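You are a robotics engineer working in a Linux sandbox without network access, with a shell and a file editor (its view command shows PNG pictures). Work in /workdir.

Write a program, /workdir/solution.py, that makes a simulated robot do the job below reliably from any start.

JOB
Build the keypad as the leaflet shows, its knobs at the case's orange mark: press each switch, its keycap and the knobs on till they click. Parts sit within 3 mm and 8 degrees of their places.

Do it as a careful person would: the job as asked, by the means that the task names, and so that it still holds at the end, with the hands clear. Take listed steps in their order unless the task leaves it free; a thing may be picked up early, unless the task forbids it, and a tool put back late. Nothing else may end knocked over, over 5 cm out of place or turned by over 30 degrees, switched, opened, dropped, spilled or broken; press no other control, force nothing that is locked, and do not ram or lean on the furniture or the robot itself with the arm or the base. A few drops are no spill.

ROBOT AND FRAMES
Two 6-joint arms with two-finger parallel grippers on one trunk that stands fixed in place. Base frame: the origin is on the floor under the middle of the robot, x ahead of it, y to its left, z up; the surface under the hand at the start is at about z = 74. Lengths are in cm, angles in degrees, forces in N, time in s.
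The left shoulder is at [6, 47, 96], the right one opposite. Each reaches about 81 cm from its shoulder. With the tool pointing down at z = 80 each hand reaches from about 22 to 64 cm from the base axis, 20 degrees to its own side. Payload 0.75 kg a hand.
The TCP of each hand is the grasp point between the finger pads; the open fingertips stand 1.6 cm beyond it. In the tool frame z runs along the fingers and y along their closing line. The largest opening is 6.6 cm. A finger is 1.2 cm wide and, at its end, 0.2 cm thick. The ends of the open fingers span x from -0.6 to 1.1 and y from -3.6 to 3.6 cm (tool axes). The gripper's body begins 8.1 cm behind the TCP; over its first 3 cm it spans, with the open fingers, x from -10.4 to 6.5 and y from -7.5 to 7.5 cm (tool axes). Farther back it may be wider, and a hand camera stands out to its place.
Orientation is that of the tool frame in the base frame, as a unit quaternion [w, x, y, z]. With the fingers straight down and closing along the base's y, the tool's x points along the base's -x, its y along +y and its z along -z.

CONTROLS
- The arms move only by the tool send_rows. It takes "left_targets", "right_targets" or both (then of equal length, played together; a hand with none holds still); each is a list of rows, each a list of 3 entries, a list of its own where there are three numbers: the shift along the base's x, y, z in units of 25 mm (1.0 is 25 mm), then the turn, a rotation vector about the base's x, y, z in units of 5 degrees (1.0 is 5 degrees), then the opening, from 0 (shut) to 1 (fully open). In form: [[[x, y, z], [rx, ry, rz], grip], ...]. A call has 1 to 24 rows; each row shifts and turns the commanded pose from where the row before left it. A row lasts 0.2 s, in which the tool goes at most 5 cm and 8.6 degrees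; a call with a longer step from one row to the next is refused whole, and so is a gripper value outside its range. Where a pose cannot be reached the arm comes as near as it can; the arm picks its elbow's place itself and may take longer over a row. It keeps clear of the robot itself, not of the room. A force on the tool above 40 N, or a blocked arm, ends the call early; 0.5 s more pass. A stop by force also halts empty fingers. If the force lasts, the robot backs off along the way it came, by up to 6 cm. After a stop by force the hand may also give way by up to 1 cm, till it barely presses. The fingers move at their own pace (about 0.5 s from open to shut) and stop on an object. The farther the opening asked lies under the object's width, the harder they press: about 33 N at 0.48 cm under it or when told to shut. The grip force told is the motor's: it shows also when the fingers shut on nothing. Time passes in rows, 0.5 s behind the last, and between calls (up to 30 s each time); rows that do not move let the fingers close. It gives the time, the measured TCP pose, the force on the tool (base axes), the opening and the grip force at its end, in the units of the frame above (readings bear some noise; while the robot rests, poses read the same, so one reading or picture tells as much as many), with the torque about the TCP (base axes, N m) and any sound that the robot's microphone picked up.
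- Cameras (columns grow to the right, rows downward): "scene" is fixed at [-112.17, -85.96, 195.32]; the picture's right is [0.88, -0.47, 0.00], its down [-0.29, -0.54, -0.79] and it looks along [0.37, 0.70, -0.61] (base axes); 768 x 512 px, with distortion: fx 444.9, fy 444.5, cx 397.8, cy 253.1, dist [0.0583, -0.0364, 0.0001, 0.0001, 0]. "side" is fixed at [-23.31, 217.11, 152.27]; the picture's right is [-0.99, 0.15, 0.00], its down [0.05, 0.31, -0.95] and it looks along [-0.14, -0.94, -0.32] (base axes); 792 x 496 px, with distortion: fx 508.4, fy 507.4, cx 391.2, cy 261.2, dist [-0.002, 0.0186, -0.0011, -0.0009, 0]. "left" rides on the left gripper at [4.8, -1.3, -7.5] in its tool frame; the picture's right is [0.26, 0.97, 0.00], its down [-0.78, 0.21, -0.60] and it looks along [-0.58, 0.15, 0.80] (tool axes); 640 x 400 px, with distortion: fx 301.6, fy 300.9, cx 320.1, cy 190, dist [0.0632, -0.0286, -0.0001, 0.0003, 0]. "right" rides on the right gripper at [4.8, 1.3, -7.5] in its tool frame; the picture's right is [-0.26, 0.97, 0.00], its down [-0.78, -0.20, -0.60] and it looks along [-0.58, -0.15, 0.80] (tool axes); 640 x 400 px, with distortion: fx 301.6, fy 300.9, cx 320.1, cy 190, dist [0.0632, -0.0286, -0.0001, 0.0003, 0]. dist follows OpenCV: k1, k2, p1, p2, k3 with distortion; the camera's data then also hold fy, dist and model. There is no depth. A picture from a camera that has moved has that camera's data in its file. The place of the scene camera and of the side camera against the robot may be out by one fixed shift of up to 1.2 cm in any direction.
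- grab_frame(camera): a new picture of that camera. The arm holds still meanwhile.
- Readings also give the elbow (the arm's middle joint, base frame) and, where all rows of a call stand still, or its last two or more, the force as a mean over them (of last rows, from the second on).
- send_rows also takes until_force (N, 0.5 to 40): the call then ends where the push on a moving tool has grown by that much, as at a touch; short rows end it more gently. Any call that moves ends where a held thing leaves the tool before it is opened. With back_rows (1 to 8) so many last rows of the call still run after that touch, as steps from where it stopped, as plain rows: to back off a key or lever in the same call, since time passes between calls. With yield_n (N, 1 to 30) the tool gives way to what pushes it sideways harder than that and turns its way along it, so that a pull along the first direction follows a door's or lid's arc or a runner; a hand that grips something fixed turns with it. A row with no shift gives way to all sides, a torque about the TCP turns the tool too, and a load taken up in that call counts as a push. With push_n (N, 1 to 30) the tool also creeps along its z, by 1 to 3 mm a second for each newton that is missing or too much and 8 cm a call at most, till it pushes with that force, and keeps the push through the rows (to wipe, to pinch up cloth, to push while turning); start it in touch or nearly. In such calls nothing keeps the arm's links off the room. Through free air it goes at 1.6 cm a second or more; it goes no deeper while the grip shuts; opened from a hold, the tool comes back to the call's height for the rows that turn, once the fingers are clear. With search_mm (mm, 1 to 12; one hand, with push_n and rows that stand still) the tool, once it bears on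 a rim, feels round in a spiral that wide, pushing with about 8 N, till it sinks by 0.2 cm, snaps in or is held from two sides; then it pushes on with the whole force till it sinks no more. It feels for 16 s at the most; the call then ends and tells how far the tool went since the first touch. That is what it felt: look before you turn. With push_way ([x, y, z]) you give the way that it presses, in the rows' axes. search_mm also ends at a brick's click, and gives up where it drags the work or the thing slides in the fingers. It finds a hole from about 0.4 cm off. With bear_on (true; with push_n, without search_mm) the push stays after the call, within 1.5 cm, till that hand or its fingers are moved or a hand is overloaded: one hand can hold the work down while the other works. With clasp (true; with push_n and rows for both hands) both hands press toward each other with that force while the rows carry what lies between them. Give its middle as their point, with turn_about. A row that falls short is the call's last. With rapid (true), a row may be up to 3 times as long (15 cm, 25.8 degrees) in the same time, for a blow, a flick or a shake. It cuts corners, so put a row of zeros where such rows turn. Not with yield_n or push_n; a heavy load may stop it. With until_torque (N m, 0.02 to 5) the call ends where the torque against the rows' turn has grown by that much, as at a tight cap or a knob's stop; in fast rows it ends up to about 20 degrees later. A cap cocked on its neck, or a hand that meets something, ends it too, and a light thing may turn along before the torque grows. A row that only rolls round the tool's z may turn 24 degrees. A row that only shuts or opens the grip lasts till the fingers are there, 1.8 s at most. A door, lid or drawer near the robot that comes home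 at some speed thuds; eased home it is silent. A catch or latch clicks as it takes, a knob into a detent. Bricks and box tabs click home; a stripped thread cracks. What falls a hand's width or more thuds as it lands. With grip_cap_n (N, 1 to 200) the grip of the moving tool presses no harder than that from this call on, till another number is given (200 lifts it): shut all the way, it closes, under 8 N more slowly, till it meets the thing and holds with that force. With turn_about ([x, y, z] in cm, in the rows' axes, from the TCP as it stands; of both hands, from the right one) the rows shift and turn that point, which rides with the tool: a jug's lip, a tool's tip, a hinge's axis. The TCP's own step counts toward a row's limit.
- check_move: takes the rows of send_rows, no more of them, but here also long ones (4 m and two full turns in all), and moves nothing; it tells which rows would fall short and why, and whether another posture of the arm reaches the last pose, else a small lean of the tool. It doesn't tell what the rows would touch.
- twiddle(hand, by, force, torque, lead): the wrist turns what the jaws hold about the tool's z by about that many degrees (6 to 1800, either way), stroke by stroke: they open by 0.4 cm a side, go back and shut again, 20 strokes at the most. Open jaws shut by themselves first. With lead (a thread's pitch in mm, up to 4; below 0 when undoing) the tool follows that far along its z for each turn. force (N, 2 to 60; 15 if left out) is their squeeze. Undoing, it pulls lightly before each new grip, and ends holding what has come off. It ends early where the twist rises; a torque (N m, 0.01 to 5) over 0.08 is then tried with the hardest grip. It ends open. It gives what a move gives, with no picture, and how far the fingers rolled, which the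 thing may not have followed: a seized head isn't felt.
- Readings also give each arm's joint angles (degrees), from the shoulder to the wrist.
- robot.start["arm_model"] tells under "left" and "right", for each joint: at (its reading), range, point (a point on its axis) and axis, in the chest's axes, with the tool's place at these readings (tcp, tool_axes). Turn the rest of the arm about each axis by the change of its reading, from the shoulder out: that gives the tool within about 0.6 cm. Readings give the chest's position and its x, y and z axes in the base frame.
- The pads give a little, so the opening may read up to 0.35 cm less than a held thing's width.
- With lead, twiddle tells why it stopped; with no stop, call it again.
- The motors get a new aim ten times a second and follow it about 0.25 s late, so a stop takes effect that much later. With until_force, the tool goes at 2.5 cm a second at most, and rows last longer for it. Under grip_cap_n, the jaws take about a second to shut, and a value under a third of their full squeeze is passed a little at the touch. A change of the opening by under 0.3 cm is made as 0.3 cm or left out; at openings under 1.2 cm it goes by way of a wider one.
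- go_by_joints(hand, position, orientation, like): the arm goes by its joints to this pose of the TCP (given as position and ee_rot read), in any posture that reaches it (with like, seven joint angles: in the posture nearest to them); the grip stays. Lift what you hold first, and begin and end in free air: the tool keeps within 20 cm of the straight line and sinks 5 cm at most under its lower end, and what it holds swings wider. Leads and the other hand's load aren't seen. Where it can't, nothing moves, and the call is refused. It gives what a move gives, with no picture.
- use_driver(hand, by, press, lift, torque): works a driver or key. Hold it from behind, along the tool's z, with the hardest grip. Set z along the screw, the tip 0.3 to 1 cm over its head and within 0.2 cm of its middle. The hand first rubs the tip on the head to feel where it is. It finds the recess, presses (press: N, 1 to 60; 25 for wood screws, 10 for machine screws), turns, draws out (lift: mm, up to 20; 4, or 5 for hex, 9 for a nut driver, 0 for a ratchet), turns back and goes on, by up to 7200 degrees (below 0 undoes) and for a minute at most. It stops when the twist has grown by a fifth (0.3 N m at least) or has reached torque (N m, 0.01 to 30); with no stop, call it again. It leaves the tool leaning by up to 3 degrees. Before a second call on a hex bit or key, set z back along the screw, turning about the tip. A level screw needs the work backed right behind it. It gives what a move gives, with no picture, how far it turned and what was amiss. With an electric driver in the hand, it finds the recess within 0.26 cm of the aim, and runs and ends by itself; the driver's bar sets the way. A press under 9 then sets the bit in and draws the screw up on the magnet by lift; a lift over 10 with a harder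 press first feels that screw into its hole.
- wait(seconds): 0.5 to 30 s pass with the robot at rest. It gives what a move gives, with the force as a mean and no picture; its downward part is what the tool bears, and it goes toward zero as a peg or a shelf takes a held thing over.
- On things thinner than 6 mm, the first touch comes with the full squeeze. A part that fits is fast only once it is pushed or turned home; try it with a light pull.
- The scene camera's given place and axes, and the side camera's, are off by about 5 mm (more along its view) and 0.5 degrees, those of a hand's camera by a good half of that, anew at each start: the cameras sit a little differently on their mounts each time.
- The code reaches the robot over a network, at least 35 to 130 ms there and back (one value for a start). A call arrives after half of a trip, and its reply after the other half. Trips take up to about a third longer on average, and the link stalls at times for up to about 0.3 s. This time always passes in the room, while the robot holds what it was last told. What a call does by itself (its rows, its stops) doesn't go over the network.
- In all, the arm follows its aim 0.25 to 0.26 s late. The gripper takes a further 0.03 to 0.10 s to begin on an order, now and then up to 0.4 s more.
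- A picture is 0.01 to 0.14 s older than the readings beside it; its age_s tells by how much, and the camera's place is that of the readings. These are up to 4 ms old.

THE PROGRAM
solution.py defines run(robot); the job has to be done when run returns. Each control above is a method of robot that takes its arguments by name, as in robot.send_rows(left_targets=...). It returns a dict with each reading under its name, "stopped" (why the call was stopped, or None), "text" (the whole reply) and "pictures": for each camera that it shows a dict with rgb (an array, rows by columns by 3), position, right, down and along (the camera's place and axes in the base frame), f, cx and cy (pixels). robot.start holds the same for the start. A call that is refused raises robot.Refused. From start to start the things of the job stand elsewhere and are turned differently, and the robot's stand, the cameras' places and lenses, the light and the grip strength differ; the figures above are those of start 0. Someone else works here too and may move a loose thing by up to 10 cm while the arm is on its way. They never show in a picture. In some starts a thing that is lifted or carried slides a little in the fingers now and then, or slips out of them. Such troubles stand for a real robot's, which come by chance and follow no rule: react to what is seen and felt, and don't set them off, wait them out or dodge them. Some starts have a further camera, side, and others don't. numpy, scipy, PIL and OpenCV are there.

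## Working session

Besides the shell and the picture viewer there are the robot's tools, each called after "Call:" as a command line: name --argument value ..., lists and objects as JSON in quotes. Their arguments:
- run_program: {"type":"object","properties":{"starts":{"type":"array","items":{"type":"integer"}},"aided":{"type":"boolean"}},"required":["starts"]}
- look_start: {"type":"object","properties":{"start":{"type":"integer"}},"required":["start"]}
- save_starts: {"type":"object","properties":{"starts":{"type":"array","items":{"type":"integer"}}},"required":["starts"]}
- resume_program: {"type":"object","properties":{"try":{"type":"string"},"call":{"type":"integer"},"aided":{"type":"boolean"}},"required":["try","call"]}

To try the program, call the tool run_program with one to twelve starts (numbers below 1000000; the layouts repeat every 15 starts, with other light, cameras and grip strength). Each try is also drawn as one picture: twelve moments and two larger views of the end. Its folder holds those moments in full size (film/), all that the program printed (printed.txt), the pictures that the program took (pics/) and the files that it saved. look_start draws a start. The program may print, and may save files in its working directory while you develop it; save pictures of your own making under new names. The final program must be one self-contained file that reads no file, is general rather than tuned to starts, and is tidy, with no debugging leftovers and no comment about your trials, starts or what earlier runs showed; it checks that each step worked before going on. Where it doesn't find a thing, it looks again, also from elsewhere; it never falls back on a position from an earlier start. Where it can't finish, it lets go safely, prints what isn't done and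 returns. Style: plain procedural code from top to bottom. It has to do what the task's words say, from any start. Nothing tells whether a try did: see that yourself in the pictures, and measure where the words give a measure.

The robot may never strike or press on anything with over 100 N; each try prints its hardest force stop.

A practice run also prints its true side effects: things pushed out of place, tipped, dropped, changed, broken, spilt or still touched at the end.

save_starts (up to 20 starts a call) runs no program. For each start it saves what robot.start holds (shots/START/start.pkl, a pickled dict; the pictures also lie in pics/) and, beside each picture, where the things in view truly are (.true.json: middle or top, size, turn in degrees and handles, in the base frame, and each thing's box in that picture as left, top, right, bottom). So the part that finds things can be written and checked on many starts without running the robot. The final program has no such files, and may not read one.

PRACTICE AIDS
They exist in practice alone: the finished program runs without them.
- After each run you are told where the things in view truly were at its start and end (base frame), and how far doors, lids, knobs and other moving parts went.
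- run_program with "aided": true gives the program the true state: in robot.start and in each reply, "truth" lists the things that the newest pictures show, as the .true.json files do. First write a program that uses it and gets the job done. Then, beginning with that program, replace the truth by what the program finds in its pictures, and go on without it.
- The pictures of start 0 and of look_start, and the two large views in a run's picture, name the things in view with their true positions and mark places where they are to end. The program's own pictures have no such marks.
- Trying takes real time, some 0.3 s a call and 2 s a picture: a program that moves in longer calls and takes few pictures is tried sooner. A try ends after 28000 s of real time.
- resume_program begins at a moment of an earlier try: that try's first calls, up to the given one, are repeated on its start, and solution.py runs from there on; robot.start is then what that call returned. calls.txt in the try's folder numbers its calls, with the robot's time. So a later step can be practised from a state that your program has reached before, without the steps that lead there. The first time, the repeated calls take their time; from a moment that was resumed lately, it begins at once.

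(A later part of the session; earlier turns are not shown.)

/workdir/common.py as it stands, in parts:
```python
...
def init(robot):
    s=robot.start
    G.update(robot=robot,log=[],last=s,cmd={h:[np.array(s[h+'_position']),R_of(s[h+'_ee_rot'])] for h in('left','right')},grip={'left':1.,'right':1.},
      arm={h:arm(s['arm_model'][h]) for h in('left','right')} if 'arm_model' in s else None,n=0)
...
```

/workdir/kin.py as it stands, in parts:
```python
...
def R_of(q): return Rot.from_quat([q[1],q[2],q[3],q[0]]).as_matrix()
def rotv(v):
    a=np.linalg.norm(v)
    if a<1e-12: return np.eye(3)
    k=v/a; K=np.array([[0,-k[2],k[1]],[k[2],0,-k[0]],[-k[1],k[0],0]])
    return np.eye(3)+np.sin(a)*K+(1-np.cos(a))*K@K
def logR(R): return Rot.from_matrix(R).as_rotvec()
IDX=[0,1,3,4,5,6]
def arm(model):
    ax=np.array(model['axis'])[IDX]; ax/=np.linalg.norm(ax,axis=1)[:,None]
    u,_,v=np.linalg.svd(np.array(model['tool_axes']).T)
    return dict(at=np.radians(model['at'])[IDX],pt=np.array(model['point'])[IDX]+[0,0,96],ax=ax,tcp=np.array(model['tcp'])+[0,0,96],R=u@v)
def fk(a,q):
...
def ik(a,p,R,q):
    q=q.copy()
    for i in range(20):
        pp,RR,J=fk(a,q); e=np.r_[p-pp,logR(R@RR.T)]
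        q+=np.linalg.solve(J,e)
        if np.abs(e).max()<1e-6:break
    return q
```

View /workdir/v/a.png

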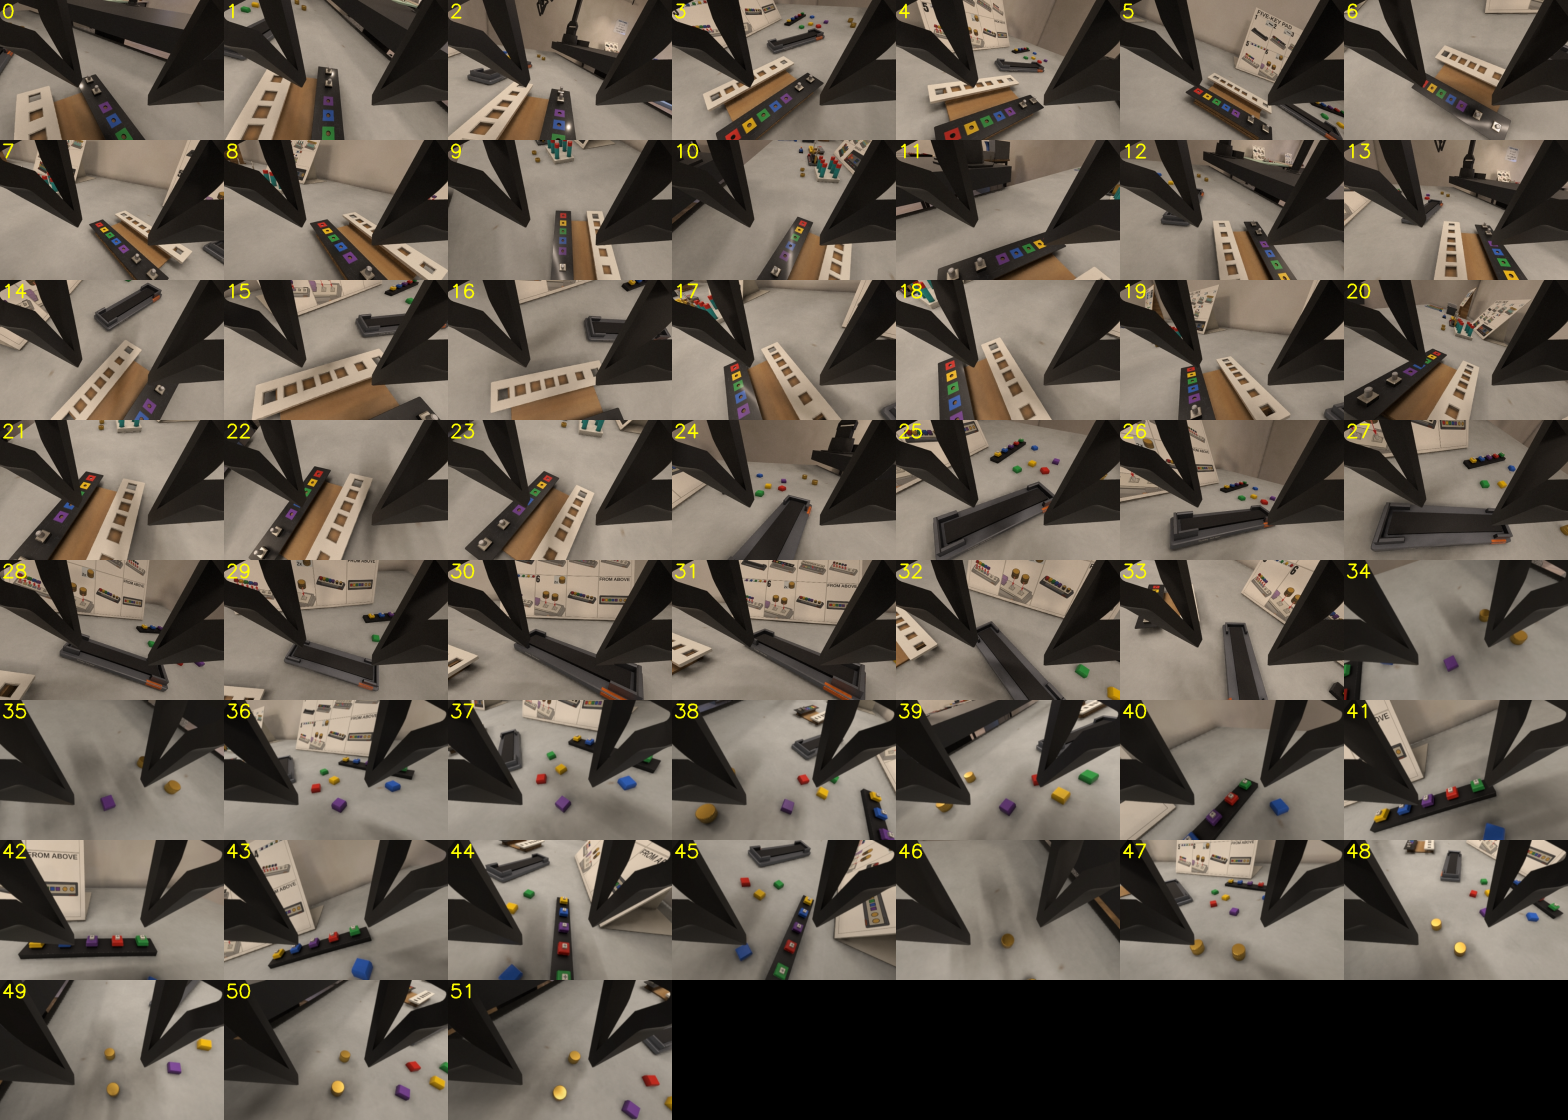

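```bash
cd /workdir; cat > dv.py <<'EOF'
import pickle,cv2,numpy as np
np.set_printoptions(precision=3,suppress=True,linewidth=200)
def load(run):
    import glob
    d=pickle.load(open(glob.glob(f'runs/{run:03d}_*/log.pkl')[0] if isinstance(run,int) else f'runs/{run}/log.pkl','rb'))
    return d,[e for e in d['log'] if 'pic' in e]
def zoom(rgb,box,s,lines=(),pts=(),gamma=1.0,flip=True,ticks=True):
    x0,y0,x1,y1=[int(b) for b in box]
    pad=cv2.copyMakeBorder(rgb,400,400,400,400,cv2.BORDER_CONSTANT)
    im=cv2.resize(np.ascontiguousarray(pad[y0+400:y1+400,x0+400:x1+400,::-1]),None,fx=s,fy=s,interpolation=cv2.INTER_CUBIC)
    if gamma!=1: im=(255*(im/255.)**gamma).astype(np.uint8)
    f=lambda u:np.round(((np.clip(np.array(u),-3000,3000)-[x0,y0]+0.5)*s-0.5)*16).astype(np.int32)
    for u,c in lines: cv2.polylines(im,[f(u)],False,c,1,cv2.LINE_AA,4)
    for u,c in pts:
        for v in f(u): cv2.circle(im,tuple(int(a) for a in v),10,c,-1,cv2.LINE_AA,4)
    if flip: im=np.ascontiguousarray(im[::-1,::-1])
    if ticks:
        st=20 if s>2.5 else 50
        for x in range((x0//st+1)*st,x1,st):
            X=int((x1-x-0.5)*s if flip else (x-x0+.5)*s); cv2.line(im,(X,0),(X,6),(0,255,255)); cv2.putText(im,str(x),(X-10,16),0,0.35,(0,255,255))
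        for y in range((y0//st+1)*st,y1,st):
            Y=int((y1-y-0.5)*s if flip else (y-y0+.5)*s); cv2.line(im,(0,Y),(6,Y),(0,255,255)); cv2.putText(im,str(y),(8,Y+4),0,0.35,(0,255,255))
    return im
def tile(ims,cols,out='v/a.png'):
    h=max(i.shape[0] for i in ims); w=max(i.shape[1] for i in ims)
    ims=[cv2.copyMakeBorder(i,0,h-i.shape[0]+2,0,w-i.shape[1]+2,cv2.BORDER_CONSTANT) for i in ims]
    while len(ims)%cols: ims.append(np.zeros_like(ims[0]))
    cv2.imwrite(out,np.vstack([np.hstack(ims[i:i+cols]) for i in range(0,len(ims),cols)]))
def campose(pic):
    u,_,v=np.linalg.svd(np.array([pic['right'],pic['down'],pic['along']]).T); T=np.eye(4); T[:3,:3]=u@v; T[:3,3]=pic['position']; return T
def proj(pic,Xc):
    x=Xc[...,0]/Xc[...,2]; y=Xc[...,1]/Xc[...,2]; k1,k2,p1,p2,k3=pic['dist']; r=np.minimum(x*x+y*y,2.5); g=1+r*(k1+r*(k2+r*k3))
    return np.stack([pic['f']*(x*g+2*p1*x*y+p2*(r+2*x*x))+pic['cx'],pic['fy']*(y*g+p1*(r+2*y*y)+2*p2*x*y)+pic['cy']],-1)
def ap(T,X): return np.asarray(X)@T[:3,:3].T+T[:3,3]
def pose(x,y,z,yaw):
    c,s=np.cos(np.radians(yaw)),np.sin(np.radians(yaw)); return np.array([[c,-s,0,x],[s,c,0,y],[0,0,1,z],[0,0,0,1.]])
inv=np.linalg.inv
def rect(cx,cy,hx,hy,z): return np.array([[cx-hx,cy-hy,z],[cx+hx,cy-hy,z],[cx+hx,cy+hy,z],[cx-hx,cy+hy,z],[cx-hx,cy-hy,z]],float)
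def tr(e):
    out={}
    for t in e['truth']:
        n=t['name']; out[n+'2' if n in out else n]=t
    return out
EOF
python3 - <<'EOF'
from dv import *
d,P=load(5)
ims=[]
for i,box in((4,(60,0,620,200)),(15,(160,0,560,200)),(27,(140,0,580,180))):
    e=P[i]; C=inv(campose(e['pic'])); T=tr(e); lines=[]
    for n,z in(('keypad board',75.96),('switch plate',76.3),('keypad case',74)):
        t=T[n]; lines.append((proj(e['pic'],ap(C@pose(*t['centre'][:2],z,t['yaw']),rect(0,0,t['size'][0]/2,t['size'][1]/2,0))),(0,255,0)))
    ims.append(zoom(e['pic']['rgb'],box,1300/(box[2]-box[0]),lines,gamma=0.7))
cv2.imwrite('v/a.png',np.vstack(ims))
EOF
```

```text
(no output)
```

View /workdir/v/a.png

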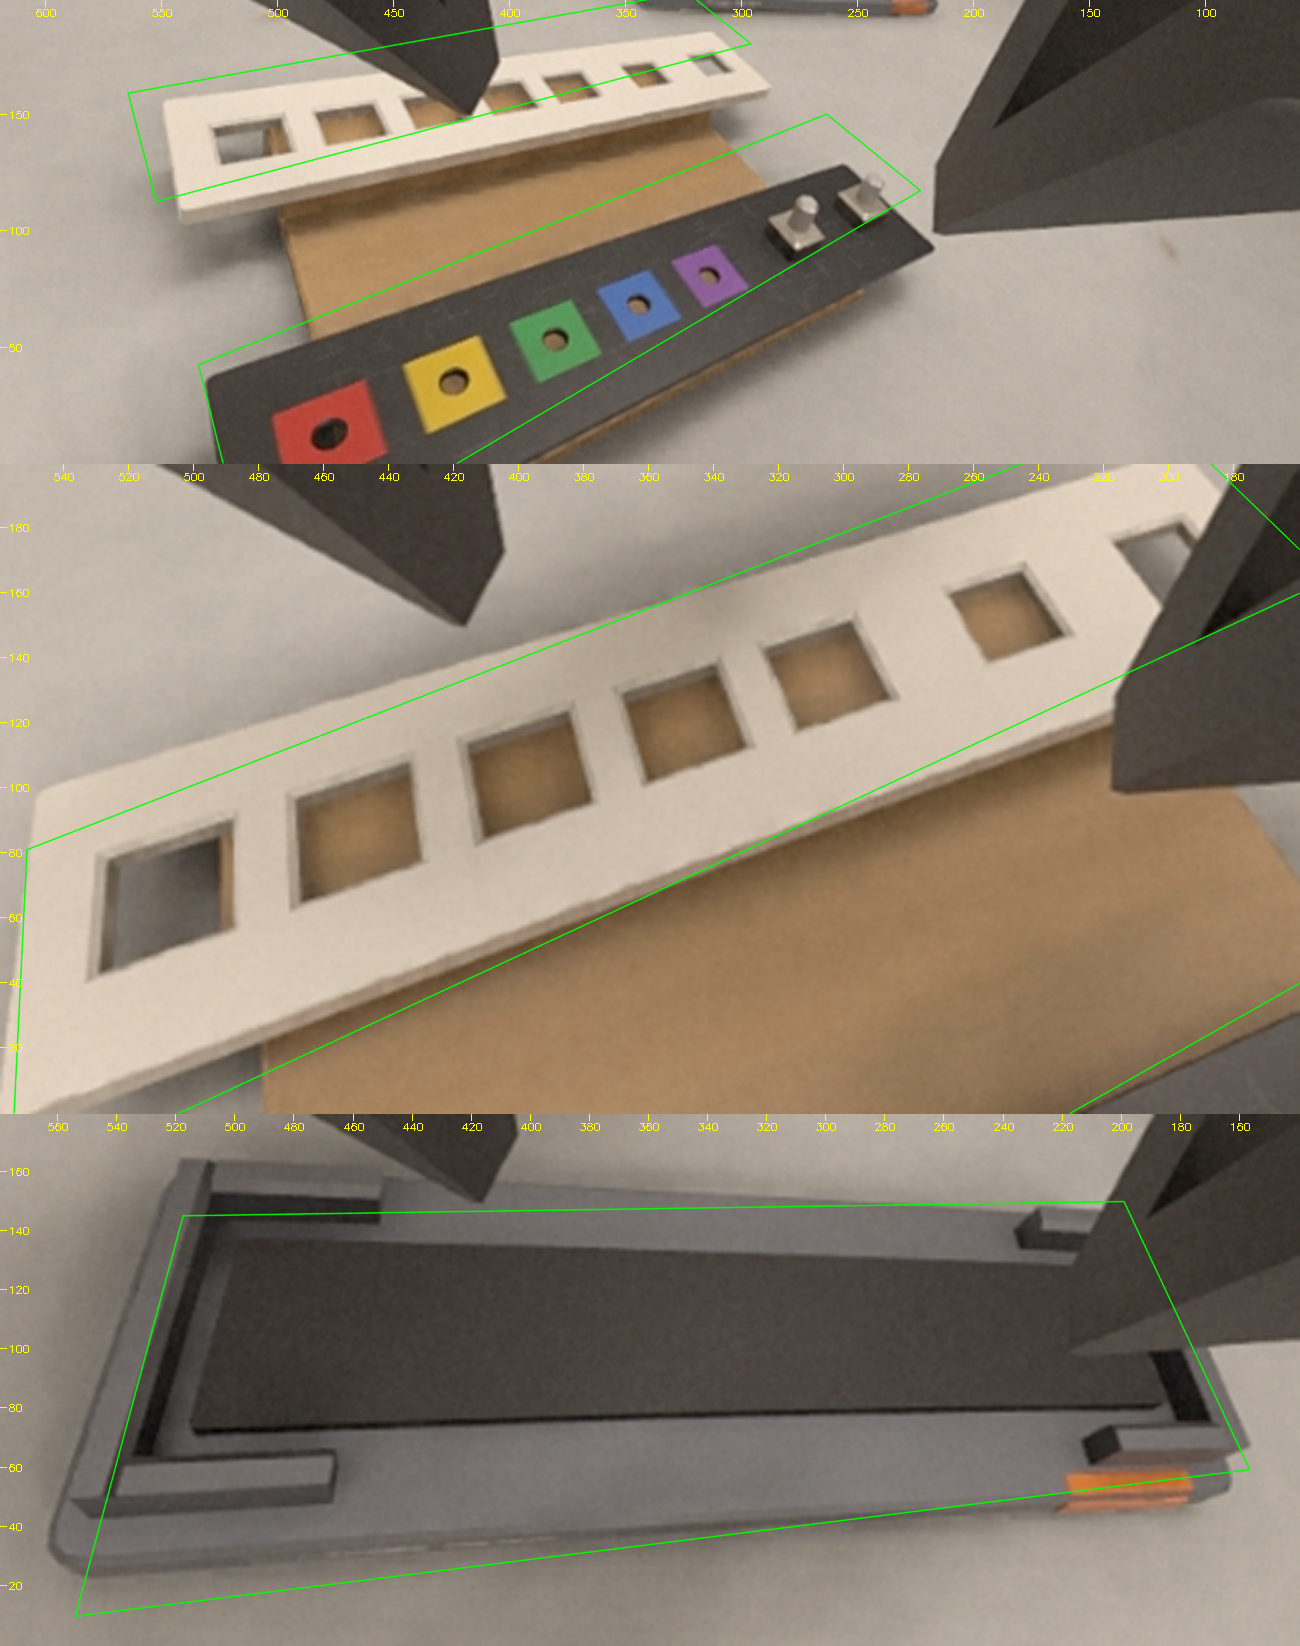

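```bash
cd /workdir; cat > ef.py <<'EOF'
from dv import *
from kin import rotv,logR
from scipy.optimize import least_squares
def unproj(pic,u):
    K=np.array([[pic['f'],0,pic['cx']],[0,pic['fy'],pic['cy']],[0,0,1]])
    x=cv2.undistortPoints(np.array(u,float).reshape(-1,1,2),K,np.array(pic['dist'],float)).reshape(-1,2)
    return np.c_[x,np.ones(len(x))]
def se3(v):
    T=np.eye(4); T[:3,:3]=rotv(np.array(v[3:6],float)); T[:3,3]=v[:3]; return T
def vec(T): return np.r_[T[:3,3],np.degrees(logR(T[:3,:3]))]
def loop(P): return np.stack([P[:-1],P[1:]],1)
def samples(segs,step):
    I=[];S=[]
    for i,(a,b) in enumerate(segs):
        n=max(1,int(np.linalg.norm(b-a)/step)-1); I+=[i]*n; S+=list((np.arange(n)+1)/(n+1))
    return np.array(I),np.array(S)
def pts(segs,I,S):
    d=segs[I,1]-segs[I,0]; return segs[I,0]+d*S[:,None],d/np.linalg.norm(d,axis=1)[:,None]
def measure(pic,T,X,D,L,mask=None,pol=None,minimum=3):
    img=pic.setdefault('_f',pic['rgb'].astype(np.float32))
    Xc=ap(T,X); u=proj(pic,Xc); t=proj(pic,ap(T,X+D*0.01))-u; t/=np.linalg.norm(t,axis=1)[:,None]+1e-12; n=np.c_[-t[:,1],t[:,0]]
    k=np.arange(-L-1.5,L+1.6,0.5)
    pr=0
    for w in(-1,0,1):
        g=(u[:,None]+n[:,None]*k[None,:,None]+t[:,None]*w).astype(np.float32)
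        pr=pr+cv2.remap(img,g[...,0],g[...,1],cv2.INTER_CUBIC,borderMode=cv2.BORDER_REPLICATE)/3
    gr=(pr[:,3:]-pr[:,:-3])/1.5; kk=(k[3:]+k[:-3])/2; m=np.linalg.norm(gr,axis=2)/1.73
    if pol is not None: m=m*((gr.sum(2)*pol[:,None])>=0)
    pk=(m[:,1:-1]>=m[:,:-2])&(m[:,1:-1]>m[:,2:])
    sc=np.sqrt(m[:,1:-1])*pk*np.exp(-0.5*(kk[1:-1]/(0.8*L))**2); j=sc.argmax(1)+1; r=np.arange(len(u))
    a,b,c=m[r,j-1],m[r,j],m[r,j+1]; off=kk[j]+0.25*(a-c)/np.minimum(a-2*b+c,-1e-6)*(sc.max(1)>0)
    ok=(sc.max(1)>0)&(b>minimum)&(Xc[:,2]>1)&(u[:,0]>3)&(u[:,0]<img.shape[1]-4)&(u[:,1]>3)&(u[:,1]<img.shape[0]-4)
    v=u+n*off[:,None]
    if mask is not None:
        for q in (u,v):
            ui=np.clip(np.round(q).astype(int),0,[img.shape[1]-1,img.shape[0]-1]); ok&=~mask[ui[:,1],ui[:,0]]
    return v,n,ok,b
def fitpose(pic,T,X,D,mask,Ls=(8,5,3,2,2),pol=None,vis=None):
    for L in Ls:
        v,n,ok,b=measure(pic,T,X,D,L,mask,pol)
        if vis is not None: ok&=vis(inv(T)[:3,3])
        f=lambda p:np.r_[((proj(pic,ap(se3(p)@T,X[ok]))-v[ok])*n[ok]).sum(1),p*[.5,.5,.5,10,10,10]]
        s=least_squares(f,np.zeros(6),loss='cauchy',f_scale=L/4,x_scale=[1,1,1,.05,.05,.05]); T=se3(s.x)@T
    return T,np.median(np.abs(s.fun)),ok.sum()
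def fmask(P,h):
    m=np.sort(np.array([e['pic']['rgb'].max(2) for e in P if e['h']==h]),0)[-3]<85
    return cv2.dilate(cv2.morphologyEx(m.astype(np.uint8),cv2.MORPH_CLOSE,np.ones((15,15))),np.ones((7,7)))>0
HUE=dict(red=2,yellow=44,green=125,blue=218,purple=285)
def blobs(rgb,amin=40):
    g=np.median(rgb[rgb.max(2)>70],axis=0); im=np.clip(rgb/g*0.55,0,1).astype(np.float32); hsv=cv2.cvtColor(im,cv2.COLOR_RGB2HSV); out={}
    for c,h in HUE.items():
        m=(np.abs((hsv[...,0]-h+180)%360-180)<(10 if c in('red','yellow') else 25))&(hsv[...,1]>(0.6 if c in('red','yellow') else 0.4))&(hsv[...,2]>0.2)
        n,lab,st,ce=cv2.connectedComponentsWithStats(m.astype(np.uint8)); out[c]=[ce[i] for i in range(1,n) if st[i,4]>amin and st[i,1]>0]
    return out
EOF
cat > ba1.py <<'EOF'
from ef import *
from scipy.spatial.transform import Rotation as Rot
d,P=load(5); pic=P[4]['pic']
H=cv2.getPerspectiveTransform(unproj(pic,[(549.5,155.5),(312,186),(287.5,160),(542,108)])[:,:2].astype(np.float32),np.float32([(-9,2),(9,2),(9,-2),(-9,-2)]))
print(cv2.perspectiveTransform(unproj(pic,[(511,139),(468,145),(374,162),(342,167),(313,171)])[None,:,:2],H))
names='x0 pitch sq hole e1 e2 eh dx dy dz dyaw pw bw'.split()
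p0=np.array([-7.3,2.2,.78,.78,4.5,7.3,.72,0,8,.35,0,2,2])
def model(p):
    x0,pitch,sq,hole,e1,e2,eh,dx,dy,dz,dyaw,pw,bw=p; Tp=pose(dx,dy,dz,dyaw)
    S=[loop(rect(0,0,9,bw,0))]+[loop(rect(x0+i*pitch,0,sq,sq,0)) for i in range(5)]
    S+=[loop(ap(Tp,r)) for r in [rect(0,0,9,pw,0)]+[rect(x0+i*pitch,0,hole,hole,0) for i in range(5)]+[rect(e,0,eh,eh,0) for e in(e1,e2)]]
    return np.concatenate(S)
segs=model(p0); I,S=samples(segs,0.25); X,D=pts(segs,I,S)
pol=np.repeat([1]+[-1]*5+[-1]+[1]*7,4)[I]
out=np.c_[D[:,1],-D[:,0],0*D[:,0]]; kind=np.repeat([1]+[0]*5+[1]+[-1]*7,4)[I]
vis=lambda c:(((c-X)*out).sum(1)*kind<=0)
mask=fmask(P,'left'); Tb=pose(42.5,31.4,75.96,-112); res={}
for i in range(24):
    pic=P[i]['pic']; T=inv(campose(pic))@Tb; B=blobs(pic['rgb']); a=[];b=[]
    for k,c in enumerate(HUE):
        Xc=ap(T,[p0[0]+k*p0[1],0,0]); u=proj(pic,Xc)
        if B[c]:
            v=min(B[c],key=lambda v:np.linalg.norm(v-u))
            if np.linalg.norm(v-u)<45: a.append(unproj(pic,v)[0]); b.append(Xc)
    if len(a)<2: print(i,'skip'); continue
    a=np.array(a);b=np.array(b)
    s=least_squares(lambda p:np.r_[((lambda Y:Y[:,:2]/Y[:,2:])(ap(se3(p),b))-a[:,:2]).ravel()*300,p*[2,2,2,20,20,20]],np.zeros(6)); T=se3(s.x)@T
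    T,e,n=fitpose(pic,T,X,D,mask,(14,10,8,5,3,2),pol,vis); res[i]=T
p=p0
for it in range(3):
    X,D=pts(model(p),I,S); M={}
    for i,T in res.items():
        res[i],e,n=fitpose(P[i]['pic'],T,X,D,mask,(5,3,2),pol,vis)
        v,n,ok,b=measure(P[i]['pic'],res[i],X,D,4-it,mask,pol); M[i]=v,n,ok&vis(inv(res[i])[:3,3])
    def f(z):
        X=pts(model(z[:len(p)]),I,S)[0]
        return np.concatenate([((proj(P[i]['pic'],ap(se3(z[len(p)+6*k:][:6])@res[i],X[ok]))-v[ok])*n[ok]).sum(1) for k,(i,(v,n,ok)) in enumerate(M.items())])
    s=least_squares(f,np.r_[p,np.zeros(6*len(M))],loss='cauchy',f_scale=0.5,x_scale='jac',max_nfev=10); p=s.x[:len(p)]
    for k,i in enumerate(M): res[i]=se3(s.x[len(p)+6*k:][:6])@res[i]
    print(dict(zip(names,np.round(p,3).tolist())),np.median(np.abs(s.fun)))
X,D=pts(model(p),I,S)
for i,T in res.items():
    T,e,n=fitpose(P[i]['pic'],T,X,D,mask,(2,),pol,vis)
    print(i,'%.2f'%e,n,np.round(vec(inv(campose(P[i]['pic']))@Tb@inv(T)),2),P[i]['r']['left_joint angles'])
pickle.dump(res,open('ba1.pkl','wb'))
EOF
python3 ba1.py
```

```text
[[[-7.348 -0.006]
  [-5.053 -0.109]
  [ 1.608  0.047]
  [ 4.517  0.025]
  [ 7.491 -0.064]]]
14 skip
15 skip
16 skip
{'x0': -7.3, 'pitch': 2.2, 'sq': 0.78, 'hole': 0.78, 'e1': 4.5, 'e2': 7.3, 'eh': 0.72, 'dx': 0.0, 'dy': 8.0, 'dz': 0.35, 'dyaw': 0.0, 'pw': 2.0, 'bw': 2.0} 0.179922256615539
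{'x0': -7.3, 'pitch': 2.2, 'sq': 0.78, 'hole': 0.78, 'e1': 4.5, 'e2': 7.3, 'eh': 0.72, 'dx': 0.0, 'dy': 8.0, 'dz': 0.35, 'dyaw': 0.0, 'pw': 2.0, 'bw': 2.0} 0.17881692200531574
{'x0': -7.3, 'pitch': 2.2, 'sq': 0.78, 'hole': 0.78, 'e1': 4.5, 'e2': 7.3, 'eh': 0.72, 'dx': 0.0, 'dy': 8.0, 'dz': 0.35, 'dyaw': 0.0, 'pw': 2.0, 'bw': 2.0} 0.17832551151194814
0 0.13 177 [-0.1  -0.16 -0.14 -3.05  2.77 -1.67] [18.7, 29.8, 0.0, 93.9, 7.1, 69.6, -145.8]
1 0.15 189 [-0.3  -0.23  0.02 -3.35  2.18 -1.97] [19.6, 29.8, 0.0, 92.7, 4.1, 71.8, -114.5]
2 0.17 249 [ 0.    0.04 -0.16 -3.28  2.73 -1.01] [5.0, 33.4, 0.0, 94.8, 29.4, 73.6, -134.5]
3 0.16 309 [-0.24 -0.11 -0.08 -1.26  1.98 -4.38] [19.7, 10.0, 0.0, 122.8, 6.5, 37.3, -65.8]
4 0.13 309 [-0.01  0.1  -0.02 -2.92  1.82 -3.34] [3.4, 14.9, 0.0, 118.6, 35.2, 50.5, -93.9]
5 0.15 341 [-0.23  0.08  0.22 -1.25  2.26 -4.46] [14.1, -8.4, 0.0, 150.2, 63.6, 14.6, -61.8]
6 0.25 291 [-0.01 -0.21 -0.15  1.01  0.25 -3.87] [27.0, 24.3, 0.0, 95.1, -3.3, 71.1, 20.4]
7 0.14 292 [-0.04  0.07 -0.03  1.42  3.79 -2.86] [44.6, 5.2, 0.0, 127.1, -34.0, 42.9, 81.4]
8 0.17 287 [ 0.06 -0.02  0.29  0.55  4.2  -3.07] [41.2, 12.5, 0.0, 127.3, -46.3, 36.2, 95.9]
9 0.20 322 [ 0.    0.05 -0.21  1.81  2.64 -2.58] [29.3, 12.6, 0.0, 104.8, -3.2, 61.2, 82.3]
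10 0.14 231 [-0.02  0.2   0.06  1.33  3.72 -1.43] [34.7, 21.3, 0.0, 98.1, -13.7, 66.2, 119.0]
11 0.25 171 [ 0.23  0.11  0.21  0.11  2.89 -0.55] [31.6, 36.0, 0.0, 83.1, -12.6, 81.5, 149.9]
12 0.19 241 [-0.12 -0.06 -0.16 -3.18  1.6  -0.77] [13.2, 47.5, 0.0, 55.7, 12.2, 93.4, -128.3]
13 0.20 301 [-0.13  0.1  -0.32 -3.15  2.4  -0.75] [4.8, 43.4, 0.0, 70.7, 24.7, 82.7, -132.0]
17 0.16 292 [ 0.17  0.16 -0.14  2.39  1.74 -2.9 ] [33.2, 34.3, 0.0, 83.1, -14.4, 68.4, 60.8]
18 0.22 317 [ 0.09  0.23 -0.19  2.31  1.43 -2.98] [26.9, 37.0, 0.0, 79.5, -6.2, 68.7, 54.3]
19 0.13 360 [ 0.19  0.07  0.2   1.91  3.57 -2.16] [46.5, 29.9, 0.0, 97.1, -38.0, 60.4, 93.3]
20 0.16 298 [-0.04  0.18  0.42  0.52  4.43 -1.21] [44.1, 36.4, 0.0, 88.5, -39.3, 65.9, 135.2]
21 0.21 296 [-0.1   0.35 -0.09  2.01  3.16 -1.86] [26.4, 35.5, 0.0, 84.2, -6.9, 62.9, 99.6]
22 0.23 263 [-0.03  0.45 -0.44  2.45  2.23 -1.48] [18.8, 41.0, 0.0, 73.6, 7.6, 74.1, 93.3]
23 0.16 301 [-0.19  0.37 -0.02  1.55  3.54 -2.15] [27.4, 27.1, 0.0, 93.3, -6.8, 54.1, 109.1]
```

```bash
cd /workdir; cat >> ef.py <<'EOF'
class Sol: pass
def gn(f,z,scale=None,n=6,damp=1e-6):
    z=np.array(z,float)
    for it in range(n):
        r=f(z); J=np.array([(f(z+e*1e-5)-r)/1e-5 for e in np.eye(len(z))]).T
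        w=np.ones(len(r)) if scale is None else 1/(1+(r/scale)**2)
        H=J.T@(J*w[:,None])+damp*np.eye(len(z)); z=z-np.linalg.solve(H,J.T@(w*r))
    s=Sol(); s.x=z; s.fun=f(z); s.sd=np.sqrt(np.diag(inv(H))); return s
EOF
sed -i "s/s=least_squares(f,np.r_\[p,np.zeros(6\*len(M))\],loss='cauchy',f_scale=0.5,x_scale='jac',max_nfev=10)/s=gn(f,np.r_[p,np.zeros(6*len(M))],0.6,4)/; s/-7.3,2.2,.78,.78,4.5,7.3,.72/-7.3,2.2,.78,.78,4.5,7.4,.72/" ba1.py; python3 ba1.py | sed -n 9,11p
cat > cal1.py <<'EOF'
from ef import *
from kin import *
d,P=load(5); res=pickle.load(open('ba1.pkl','rb')); a=arm(d['start']['arm_model']['left']); Tb=pose(42.5,31.4,75.96,-112)
def T_of(p,R): T=np.eye(4); T[:3,:3]=R; T[:3,3]=p; return T
Ms=[inv(T_of(P[i]['r']['left_position'],R_of(P[i]['r']['left_ee_rot'])))@campose(P[i]['pic']) for i in res]; M=np.mean(Ms,0); print(M, np.std(Ms,0).max())
Q=[];C=[]
for i in res:
    T=campose(P[i]['pic'])@inv(M); Q.append(ik(a,T[:3,3],T[:3,:3],np.radians(P[i]['r']['left_joint angles'])[IDX])); C.append(Tb@inv(res[i]))
def pred(z,q,use):
    z=z*use
    p,R,J=fk(a,q); g=-J[2]/50
    p,R,J=fk(a,q+z[:6]+z[18:24]*g+z[27:33]*(q-np.mean(Q,0)))
    w=np.cross(R[:,2],[0,0,-1])
    return se3(np.r_[42,31,76,0,0,0])@se3(z[12:18])@se3(np.r_[-42,-31,-76,0,0,0])@T_of(p,R)@se3(z[6:12])@se3(np.r_[R.T@[0,0,-1]*z[25]*[1,1,0],R.T@w*z[24]])@M
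for name,idx in(('joints',range(6)),('j+mount',range(12)),('j+m+world',[*range(15),17]),('+sag',[*range(15),17,19,20,21,22]),('+bend',[*range(15),17,19,20,21,22,24,25]),('+scale',[*range(15),17,19,20,21,22,*range(27,33)])):
    use=np.zeros(33); use[list(idx)]=1
    f=lambda z:np.concatenate([vec(inv(pred(z,q,use))@c)*[1,1,1,.25,.25,.25] for q,c in zip(Q,C)]+[z[12:18]*[.3,.3,.3,3,3,3],z*0.01])
    s=gn(f,np.zeros(33),n=3); r=s.fun[:6*len(Q)].reshape(-1,6)*[1,1,1,4,4,4]; z=s.x
    print(name,'rms',r.std(0),'\n   dq',np.degrees(z[:6]),'mount',z[6:9],np.degrees(z[9:12]),'world',z[12:15],np.degrees(z[17]).round(2),'\n   sag',np.degrees(z[18:25]),z[25].round(2),z[27:])
print(r.round(2))
EOF
python3 cal1.py
```

```text
{'x0': -7.41, 'pitch': 2.205, 'sq': 0.76, 'hole': 0.765, 'e1': 4.395, 'e2': 7.383, 'eh': 0.701, 'dx': -0.009, 'dy': 8.005, 'dz': 0.253, 'dyaw': -0.043, 'pw': 1.999, 'bw': 1.982} 0.10727705707942833
{'x0': -7.413, 'pitch': 2.204, 'sq': 0.76, 'hole': 0.763, 'e1': 4.398, 'e2': 7.385, 'eh': 0.696, 'dx': -0.007, 'dy': 8.007, 'dz': 0.251, 'dyaw': -0.025, 'pw': 1.999, 'bw': 1.983} 0.11236461588504136
{'x0': -7.414, 'pitch': 2.204, 'sq': 0.76, 'hole': 0.763, 'e1': 4.399, 'e2': 7.385, 'eh': 0.694, 'dx': -0.006, 'dy': 8.007, 'dz': 0.249, 'dyaw': -0.021, 'pw': 1.999, 'bw': 1.983} 0.11306720206479347
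[[ 0.257 -0.776 -0.577  4.822]
 [ 0.966  0.206  0.154 -1.25 ]
 [-0.001 -0.597  0.802 -7.445]
 [ 0.     0.     0.     1.   ]] 0.0693672653889127
joints rms [0.053 0.057 0.03  0.178 0.114 0.129] 
   dq [-1.188  0.268 -0.509  3.065  1.021  0.747] mount [0. 0. 0.] [0. 0. 0.] world [0. 0. 0.] 0.0 
   sag [0. 0. 0. 0. 0. 0. 0.] 0.0 [0. 0. 0. 0. 0. 0.]
j+mount rms [0.045 0.052 0.029 0.183 0.111 0.124] 
   dq [-1.206  0.356 -0.606  3.045  1.072  0.726] mount [ 0.05   0.121 -0.063] [ 0.04  -0.214 -0.178] world [0. 0. 0.] 0.0 
   sag [0. 0. 0. 0. 0. 0. 0.] 0.0 [0. 0. 0. 0. 0. 0.]
j+m+world rms [0.044 0.04  0.029 0.137 0.085 0.101] 
   dq [-1.236  0.338 -0.409  3.082  0.899  0.753] mount [0.063 0.098 0.003] [-0.015 -0.246 -0.379] world [ 0.065 -0.015  0.144] -0.29 
   sag [0. 0. 0. 0. 0. 0. 0.] 0.0 [0. 0. 0. 0. 0. 0.]
+sag rms [0.043 0.035 0.029 0.125 0.088 0.101] 
   dq [-1.238  0.365 -0.144  3.084  0.918  0.733] mount [0.053 0.101 0.027] [-0.014 -0.306 -0.383] world [ 0.084 -0.024  0.183] -0.29 
   sag [ 0.    -0.052 -0.438  0.717  1.169  0.     0.   ] 0.0 [0. 0. 0. 0. 0. 0.]
+bend rms [0.039 0.032 0.026 0.108 0.09  0.094] 
   dq [-1.25   0.67  -0.081  3.134  0.696 14.332] mount [ 0.026  0.145 -0.224] [-0.033 -0.341 13.2  ] world [ 0.112 -0.034  0.025] -0.36 
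   sag [ 0.    -0.314 -0.323  2.077  2.163  0.    -0.536] -0.49 [0. 0. 0. 0. 0. 0.]
+scale rms [0.041 0.031 0.03  0.117 0.074 0.107] 
   dq [-1.238  0.796 -0.176  3.086  0.802  0.717] mount [0.051 0.092 0.031] [-0.017 -0.306 -0.414] world [ 0.181 -0.067  0.171] -0.31 
   sag [ 0.    -0.801  0.263  0.712  0.744  0.     0.   ] 0.0 [ 0.002  0.005 -0.003 -0.    -0.002  0.001]
[[ 0.01 -0.03  0.01 -0.2   0.03 -0.  ]
 [ 0.03 -0.04 -0.   -0.15  0.04  0.1 ]
 [-0.06 -0.04  0.05 -0.07 -0.03  0.07]
 [ 0.02 -0.03  0.03 -0.13 -0.02 -0.01]
 [-0.03 -0.01 -0.02  0.11  0.   -0.13]
 [-0.01  0.02 -0.04  0.21  0.06 -0.11]
 [ 0.06 -0.03  0.   -0.11 -0.01  0.1 ]
 [-0.07  0.05 -0.    0.09  0.05 -0.06]
 [-0.05  0.03 -0.02  0.14  0.03 -0.01]
 [ 0.07 -0.03  0.04 -0.03 -0.06 -0.06]
 [ 0.09  0.01  0.02  0.06 -0.19 -0.14]
 [ 0.02 -0.01 -0.07 -0.19 -0.04  0.14]
 [ 0.04  0.02 -0.02 -0.01 -0.05 -0.02]
 [-0.    0.   -0.02 -0.02 -0.07 -0.03]
 [-0.01  0.01  0.   -0.07  0.02 -0.02]
 [ 0.01  0.    0.02 -0.06 -0.02  0.05]
 [-0.    0.06  0.01  0.04 -0.07 -0.24]
 [-0.06  0.06 -0.05  0.18  0.07 -0.09]
 [-0.   -0.02  0.01  0.06  0.03  0.14]
 [-0.05 -0.    0.03 -0.01  0.21  0.2 ]
 [-0.   -0.02  0.03  0.15  0.02  0.1 ]]
```

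```bash
cd /workdir; cat >> cal1.py <<'EOF'
use=np.zeros(33); use[[*range(12),19,20,21,22]]=1
s=gn(f,np.zeros(33),n=3); z=s.x; out={}
for i,e in enumerate(P):
    if e['h']=='left':
        T=campose(e['pic'])@inv(M); out[i]=pred(z,ik(a,T[:3,3],T[:3,:3],np.radians(e['r']['left_joint angles'])[IDX]),use)
pickle.dump(out,open('cams5.pkl','wb'))
EOF
python3 cal1.py >/dev/null; python3 - <<'EOF'
from ef import *
d,P=load(5); C=pickle.load(open('cams5.pkl','rb')); Tc=pose(50.3,6.7,74,-123)
ims=[]
for i,x in((25,-8.5),(27,-8.5),(30,8.5),(31,8.5),(24,8.5),(28,8.5)):
    T=inv(C[i])@Tc; u=proj(P[i]['pic'],ap(T,[x,0,1.3])); r=300*3.8/ap(T,[x,0,1.3])[2]
    lines=[(proj(P[i]['pic'],ap(T,np.linspace(a,b,20))),(0,255,0)) for a,b in loop(rect(0,0,10,3.1,0))]
    ims.append(zoom(P[i]['pic']['rgb'],(u[0]-r,u[1]-r,u[0]+r,u[1]+r),260/r,lines,gamma=0.6))
tile(ims,3)
EOF
```

```text
(no output)
```

View /workdir/v/a.png

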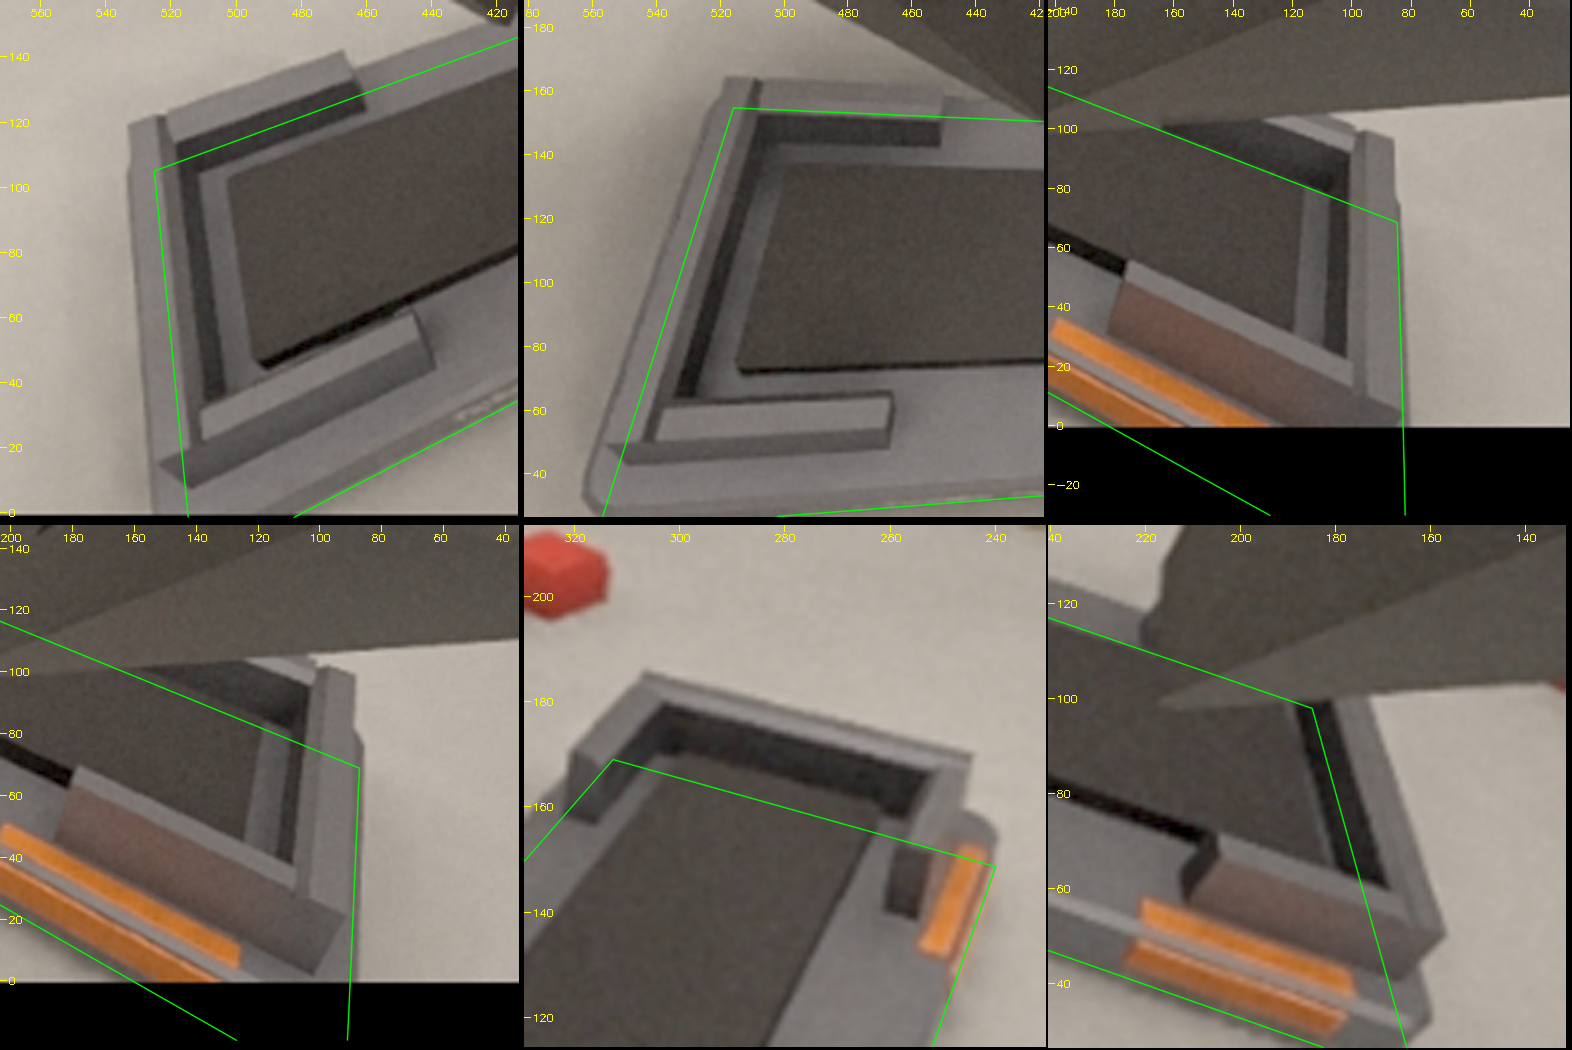

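```bash
cd /workdir; cat >> ef.py <<'EOF'
def triang(obs):
    A=0;b=0
    for C,pic,u in obs:
        r=C[:3,:3]@unproj(pic,u)[0]; r/=np.linalg.norm(r); N=np.eye(3)-np.outer(r,r); A=A+N; b=b+N@C[:3,3]
    return np.linalg.solve(A,b)
def onplane(C,pic,u,k,val):
    r=unproj(pic,u)@C[:3,:3].T; return C[:3,3]+r*((val-C[k,3])/r[:,k])[:,None]
EOF
python3 - <<'EOF'
from ef import *
d,P=load(5); C=pickle.load(open('cams5.pkl','rb')); Tc=inv(pose(50.3,6.7,74,-123))
a=lambda X,Y:(560-(X-42)/3.245,140-(Y-57)/3.257); b=lambda X,Y:(560-(X-592)/3.19,180-(Y-27)/3.186)
for n,p,q in [('A',(129,125),(728,77)),('B',(159,464),(606,443)),('C',(191,487),(630,465)),('D',(436,367),(890,447)),('E',(424,336),(889,427)),('F',(413,313),(891,398)),('G',(252,358),(736,369)),('H',(228,180),(780,166)),('I',(368,108),(941,148)),('J',(344,50),(940,82)),('K',(361,83),(941,124)),('L',(198,174),(765,143))]:
    print(n,triang([(Tc@C[25],P[25]['pic'],a(*p)),(Tc@C[27],P[27]['pic'],b(*q))]))
c=lambda X,Y:(220-(X-1146)/4.75,120-(Y-603)/4.75)
print(onplane(Tc@C[28],P[28]['pic'],[c(1144,901),c(1139,922),c(1351,971),c(1355,997)],2,1.2))
print(onplane(Tc@C[28],P[28]['pic'],[c(1133,939),c(1126,962),c(1348,1017),c(1339,1036)],1,-3.1))
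EOF
```

```text
A [-9.577  2.356  2.189]
B [-9.589 -2.617  2.138]
C [-9.532 -2.672  1.303]
D [-6.687 -2.604  1.137]
E [-6.638 -2.622  2.185]
F [-6.679 -2.288  2.23 ]
G [-8.548 -1.776  1.964]
H [-8.696  1.26   1.558]
I [-6.666  1.775  1.316]
J [-6.775  2.769  1.704]
K [-6.658  1.978  1.73 ]
L [-9.101  1.82   1.207]
[[ 5.828 -2.868  1.2  ]
 [ 5.723 -3.203  1.2  ]
 [ 8.555 -2.828  1.2  ]
 [ 8.517 -3.189  1.2  ]]
[[ 5.867 -3.1    0.736]
 [ 5.984 -3.1    0.274]
 [ 8.72  -3.1    0.695]
 [ 8.815 -3.1    0.294]]
```

```bash
cd /workdir; cat >> ef.py <<'EOF'
def ring(x0,x1,y0,y1,z): return np.array([[x0,y0,z],[x1,y0,z],[x1,y1,z],[x0,y1,z]],float)
def sq(h,z,x=0,hy=None):
    hy=h if hy is None else hy
    return ring(x-h,x+h,-hy,hy,z)
def circ(r,z,x=0,n=24):
    a=np.arange(n)*2*np.pi/n; return np.c_[x+r*np.cos(a),r*np.sin(a),np.full(n,z)]
def outline(r): return np.stack([r,np.roll(r,-1,0)],1)
def posts(a,b): return np.stack([a,b],1)
def planes(a,b):
    n=np.cross(np.roll(a,-1,0)-a,b-a); n/=np.linalg.norm(n,axis=1)[:,None]
    return np.vstack([np.c_[n,-(n*a).sum(1)],[0,0,-1,a[0,2]],[0,0,1,-b[0,2]]])
def hidden(solids,X,eye,shrink=0.01):
    h=np.zeros(len(X),bool)
    for pl in solids:
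        a=X@pl[:,:3].T+pl[:,3]+shrink; b=(eye-X)@pl[:,:3].T; b=np.where(np.abs(b)<1e-9,1e-9,b); t=-a/b
        h|=np.maximum(np.where(b<0,t,-1e9).max(1),0)<np.minimum(np.where(b>0,t,1e9).min(1),1)
    return h
def shapeba(views,model,p0,names,step=0.2,Ls=(4,3,2,2),prior=(.05,.002),sd=0.15,minimum=3):
    p=np.array(p0,float); Ts=[v[1] for v in views]; z=np.r_[p,np.zeros(6*len(Ts))]; n0=len(p)
    for L in Ls:
        segs,sol=model(z[:n0]); I,S=samples(segs,step); X,D=pts(segs,I,S); M=[]
        for k,(pic,T,mask) in enumerate(views):
            T=se3(z[n0+6*k:][:6])@T; v,n,ok,b=measure(pic,T,X,D,L,mask,minimum=minimum); M.append((v,n,ok&~hidden(sol,X,inv(T)[:3,3])))
        def f(z):
            X=pts(model(z[:n0])[0],I,S)[0]
            return np.concatenate([((proj(views[k][0],ap(se3(z[n0+6*k:][:6])@Ts[k],X[ok]))-v[ok])*n[ok]).sum(1) for k,(v,n,ok) in enumerate(M)]+[(z[:n0]-p0)/sd*.3]*10+[(z[n0:].reshape(-1,6)/np.repeat(prior,3)).ravel()*.3]*10)
        s=gn(f,z,L/3,3); z=s.x
    print({n:round(float(v),3) for n,v in zip(names,z)},'med',np.median(np.abs(s.fun)).round(3)); print('sd',s.sd[:n0])
    return z[:n0],[se3(z[n0+6*k:][:6])@T for k,T in enumerate(Ts)]
def overlay(pic,T,segs,sol,at,rad,size,gamma=0.7,step=0.1):
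    I,S=samples(segs,step); X,D=pts(segs,I,S); X=X[~hidden(sol,X,inv(T)[:3,3])]
    u=proj(pic,ap(T,at)); r=300*rad/ap(T,at)[2]
    return zoom(pic['rgb'],(u[0]-r,u[1]-r,u[0]+r,u[1]+r),size/2/r,pts=[(proj(pic,ap(T,X)),(0,255,0))],gamma=gamma,ticks=False)
EOF
cat > ba2.py <<'EOF'
from ef import *
d,P=load(5); C=pickle.load(open('cams5.pkl','rb')); Tc=pose(50.3,6.7,74,-123); mask=fmask(P,'left')
par=dict(x=0,y=0,z=0,yaw=0,hs=1.2,px=8.6,py=1.6,hp=1.45,xi=9.06,yi=2.06,xo=9.56,yo=2.56,xe=6.6,hc=1.9,ht=2.2,ch=.2,o0=5.8,o1=8.6,oy0=2.7,oy1=3.,oz0=.3,oz1=.8,sx=10,sy=3.1,bz=0.05)
def model(p):
    x,y,z,yaw,hs,px,py,hp,xi,yi,xo,yo,xe,hc,ht,ch,o0,o1,oy0,oy1,oz0,oz1,sx,sy,bz=p
    E=[outline(sq(sx,bz,0,sy)),outline(sq(sx,hs-.05,0,sy)),outline(sq(px,hs,0,py)),outline(sq(px,hp,0,py)),outline(ring(o0,o1,-oy1,-oy0,hs)),outline(np.array([[o0,-sy,oz0],[o1,-sy,oz0],[o1,-sy,oz1],[o0,-sy,oz1]]))]
    S=[(sq(sx,bz,0,sy),sq(sx,hs-.05,0,sy)),(sq(px,hs,0,py),sq(px,hp,0,py))]
    U=lambda xi,yi,z:np.array([[xe,-yo,z],[xo,-yo,z],[xo,yo,z],[xe,yo,z],[xe,yi,z],[xi,yi,z],[xi,-yi,z],[xe,-yi,z]])
    for s in(1,-1):
        m=np.array([s,s,1])
        E+=[outline(U(xi,yi,hs))*m,outline(U(xi,yi,hc))[4:7]*m,outline(U(xi+ch,yi+ch,ht))*m,posts(U(xi,yi,hs),U(xi,yi,hc))[[0,1,2,3,4,7]]*m]
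        for a,b in(((xi,xo,-yo,yo),(xi+ch,xo,-yo,yo)),((xe,xo,yi,yo),(xe,xo,yi+ch,yo)),((xe,xo,-yo,-yi),(xe,xo,-yo,-yi-ch))):
            S+=[(ring(*a,hs)*m,ring(*a,hc)*m),(ring(*a,hc)*m,ring(*b,ht)*m)]
    T=pose(x,y,z,yaw*5)
    return ap(T,np.concatenate(E)),[planes(ap(T,a),ap(T,b)) for a,b in S]
ids=[24,25,26,27,28,29,30,31,32,33]
p,Ts=shapeba([(P[i]['pic'],inv(C[i])@Tc,mask) for i in ids],model,list(par.values()),list(par),Ls=(5,4,3,2,1.5),minimum=2)
tile([overlay(P[i]['pic'],Ts[ids.index(i)],*model(p),[x,0,1.3],3.8,450,0.6,0.2) for i,x in((25,-8.5),(27,-8.5),(31,8.5),(24,8.5),(28,8.5),(33,-8.5))],3)
EOF
python3 ba2.py
```

```text
{'x': -0.051, 'y': -0.016, 'z': -0.086, 'yaw': 0.011, 'hs': 1.143, 'px': 8.626, 'py': 1.503, 'hp': 1.494, 'xi': 9.03, 'yi': 2.01, 'xo': 9.536, 'yo': 2.53, 'xe': 6.603, 'hc': 2.041, 'ht': 2.2, 'ch': 0.154, 'o0': 5.94, 'o1': 8.787, 'oy0': 2.646, 'oy1': 3.023, 'oz0': 0.245, 'oz1': 0.801, 'sx': 9.976, 'sy': 2.981, 'bz': -0.137} med 0.178
sd [0.024 0.032 0.069 0.009 0.059 0.022 0.004 0.059 0.022 0.006 0.023 0.007 0.017 0.059 0.059 0.004 0.037 0.047 0.01  0.011 0.061 0.06  0.025 0.008 0.06 ]
```

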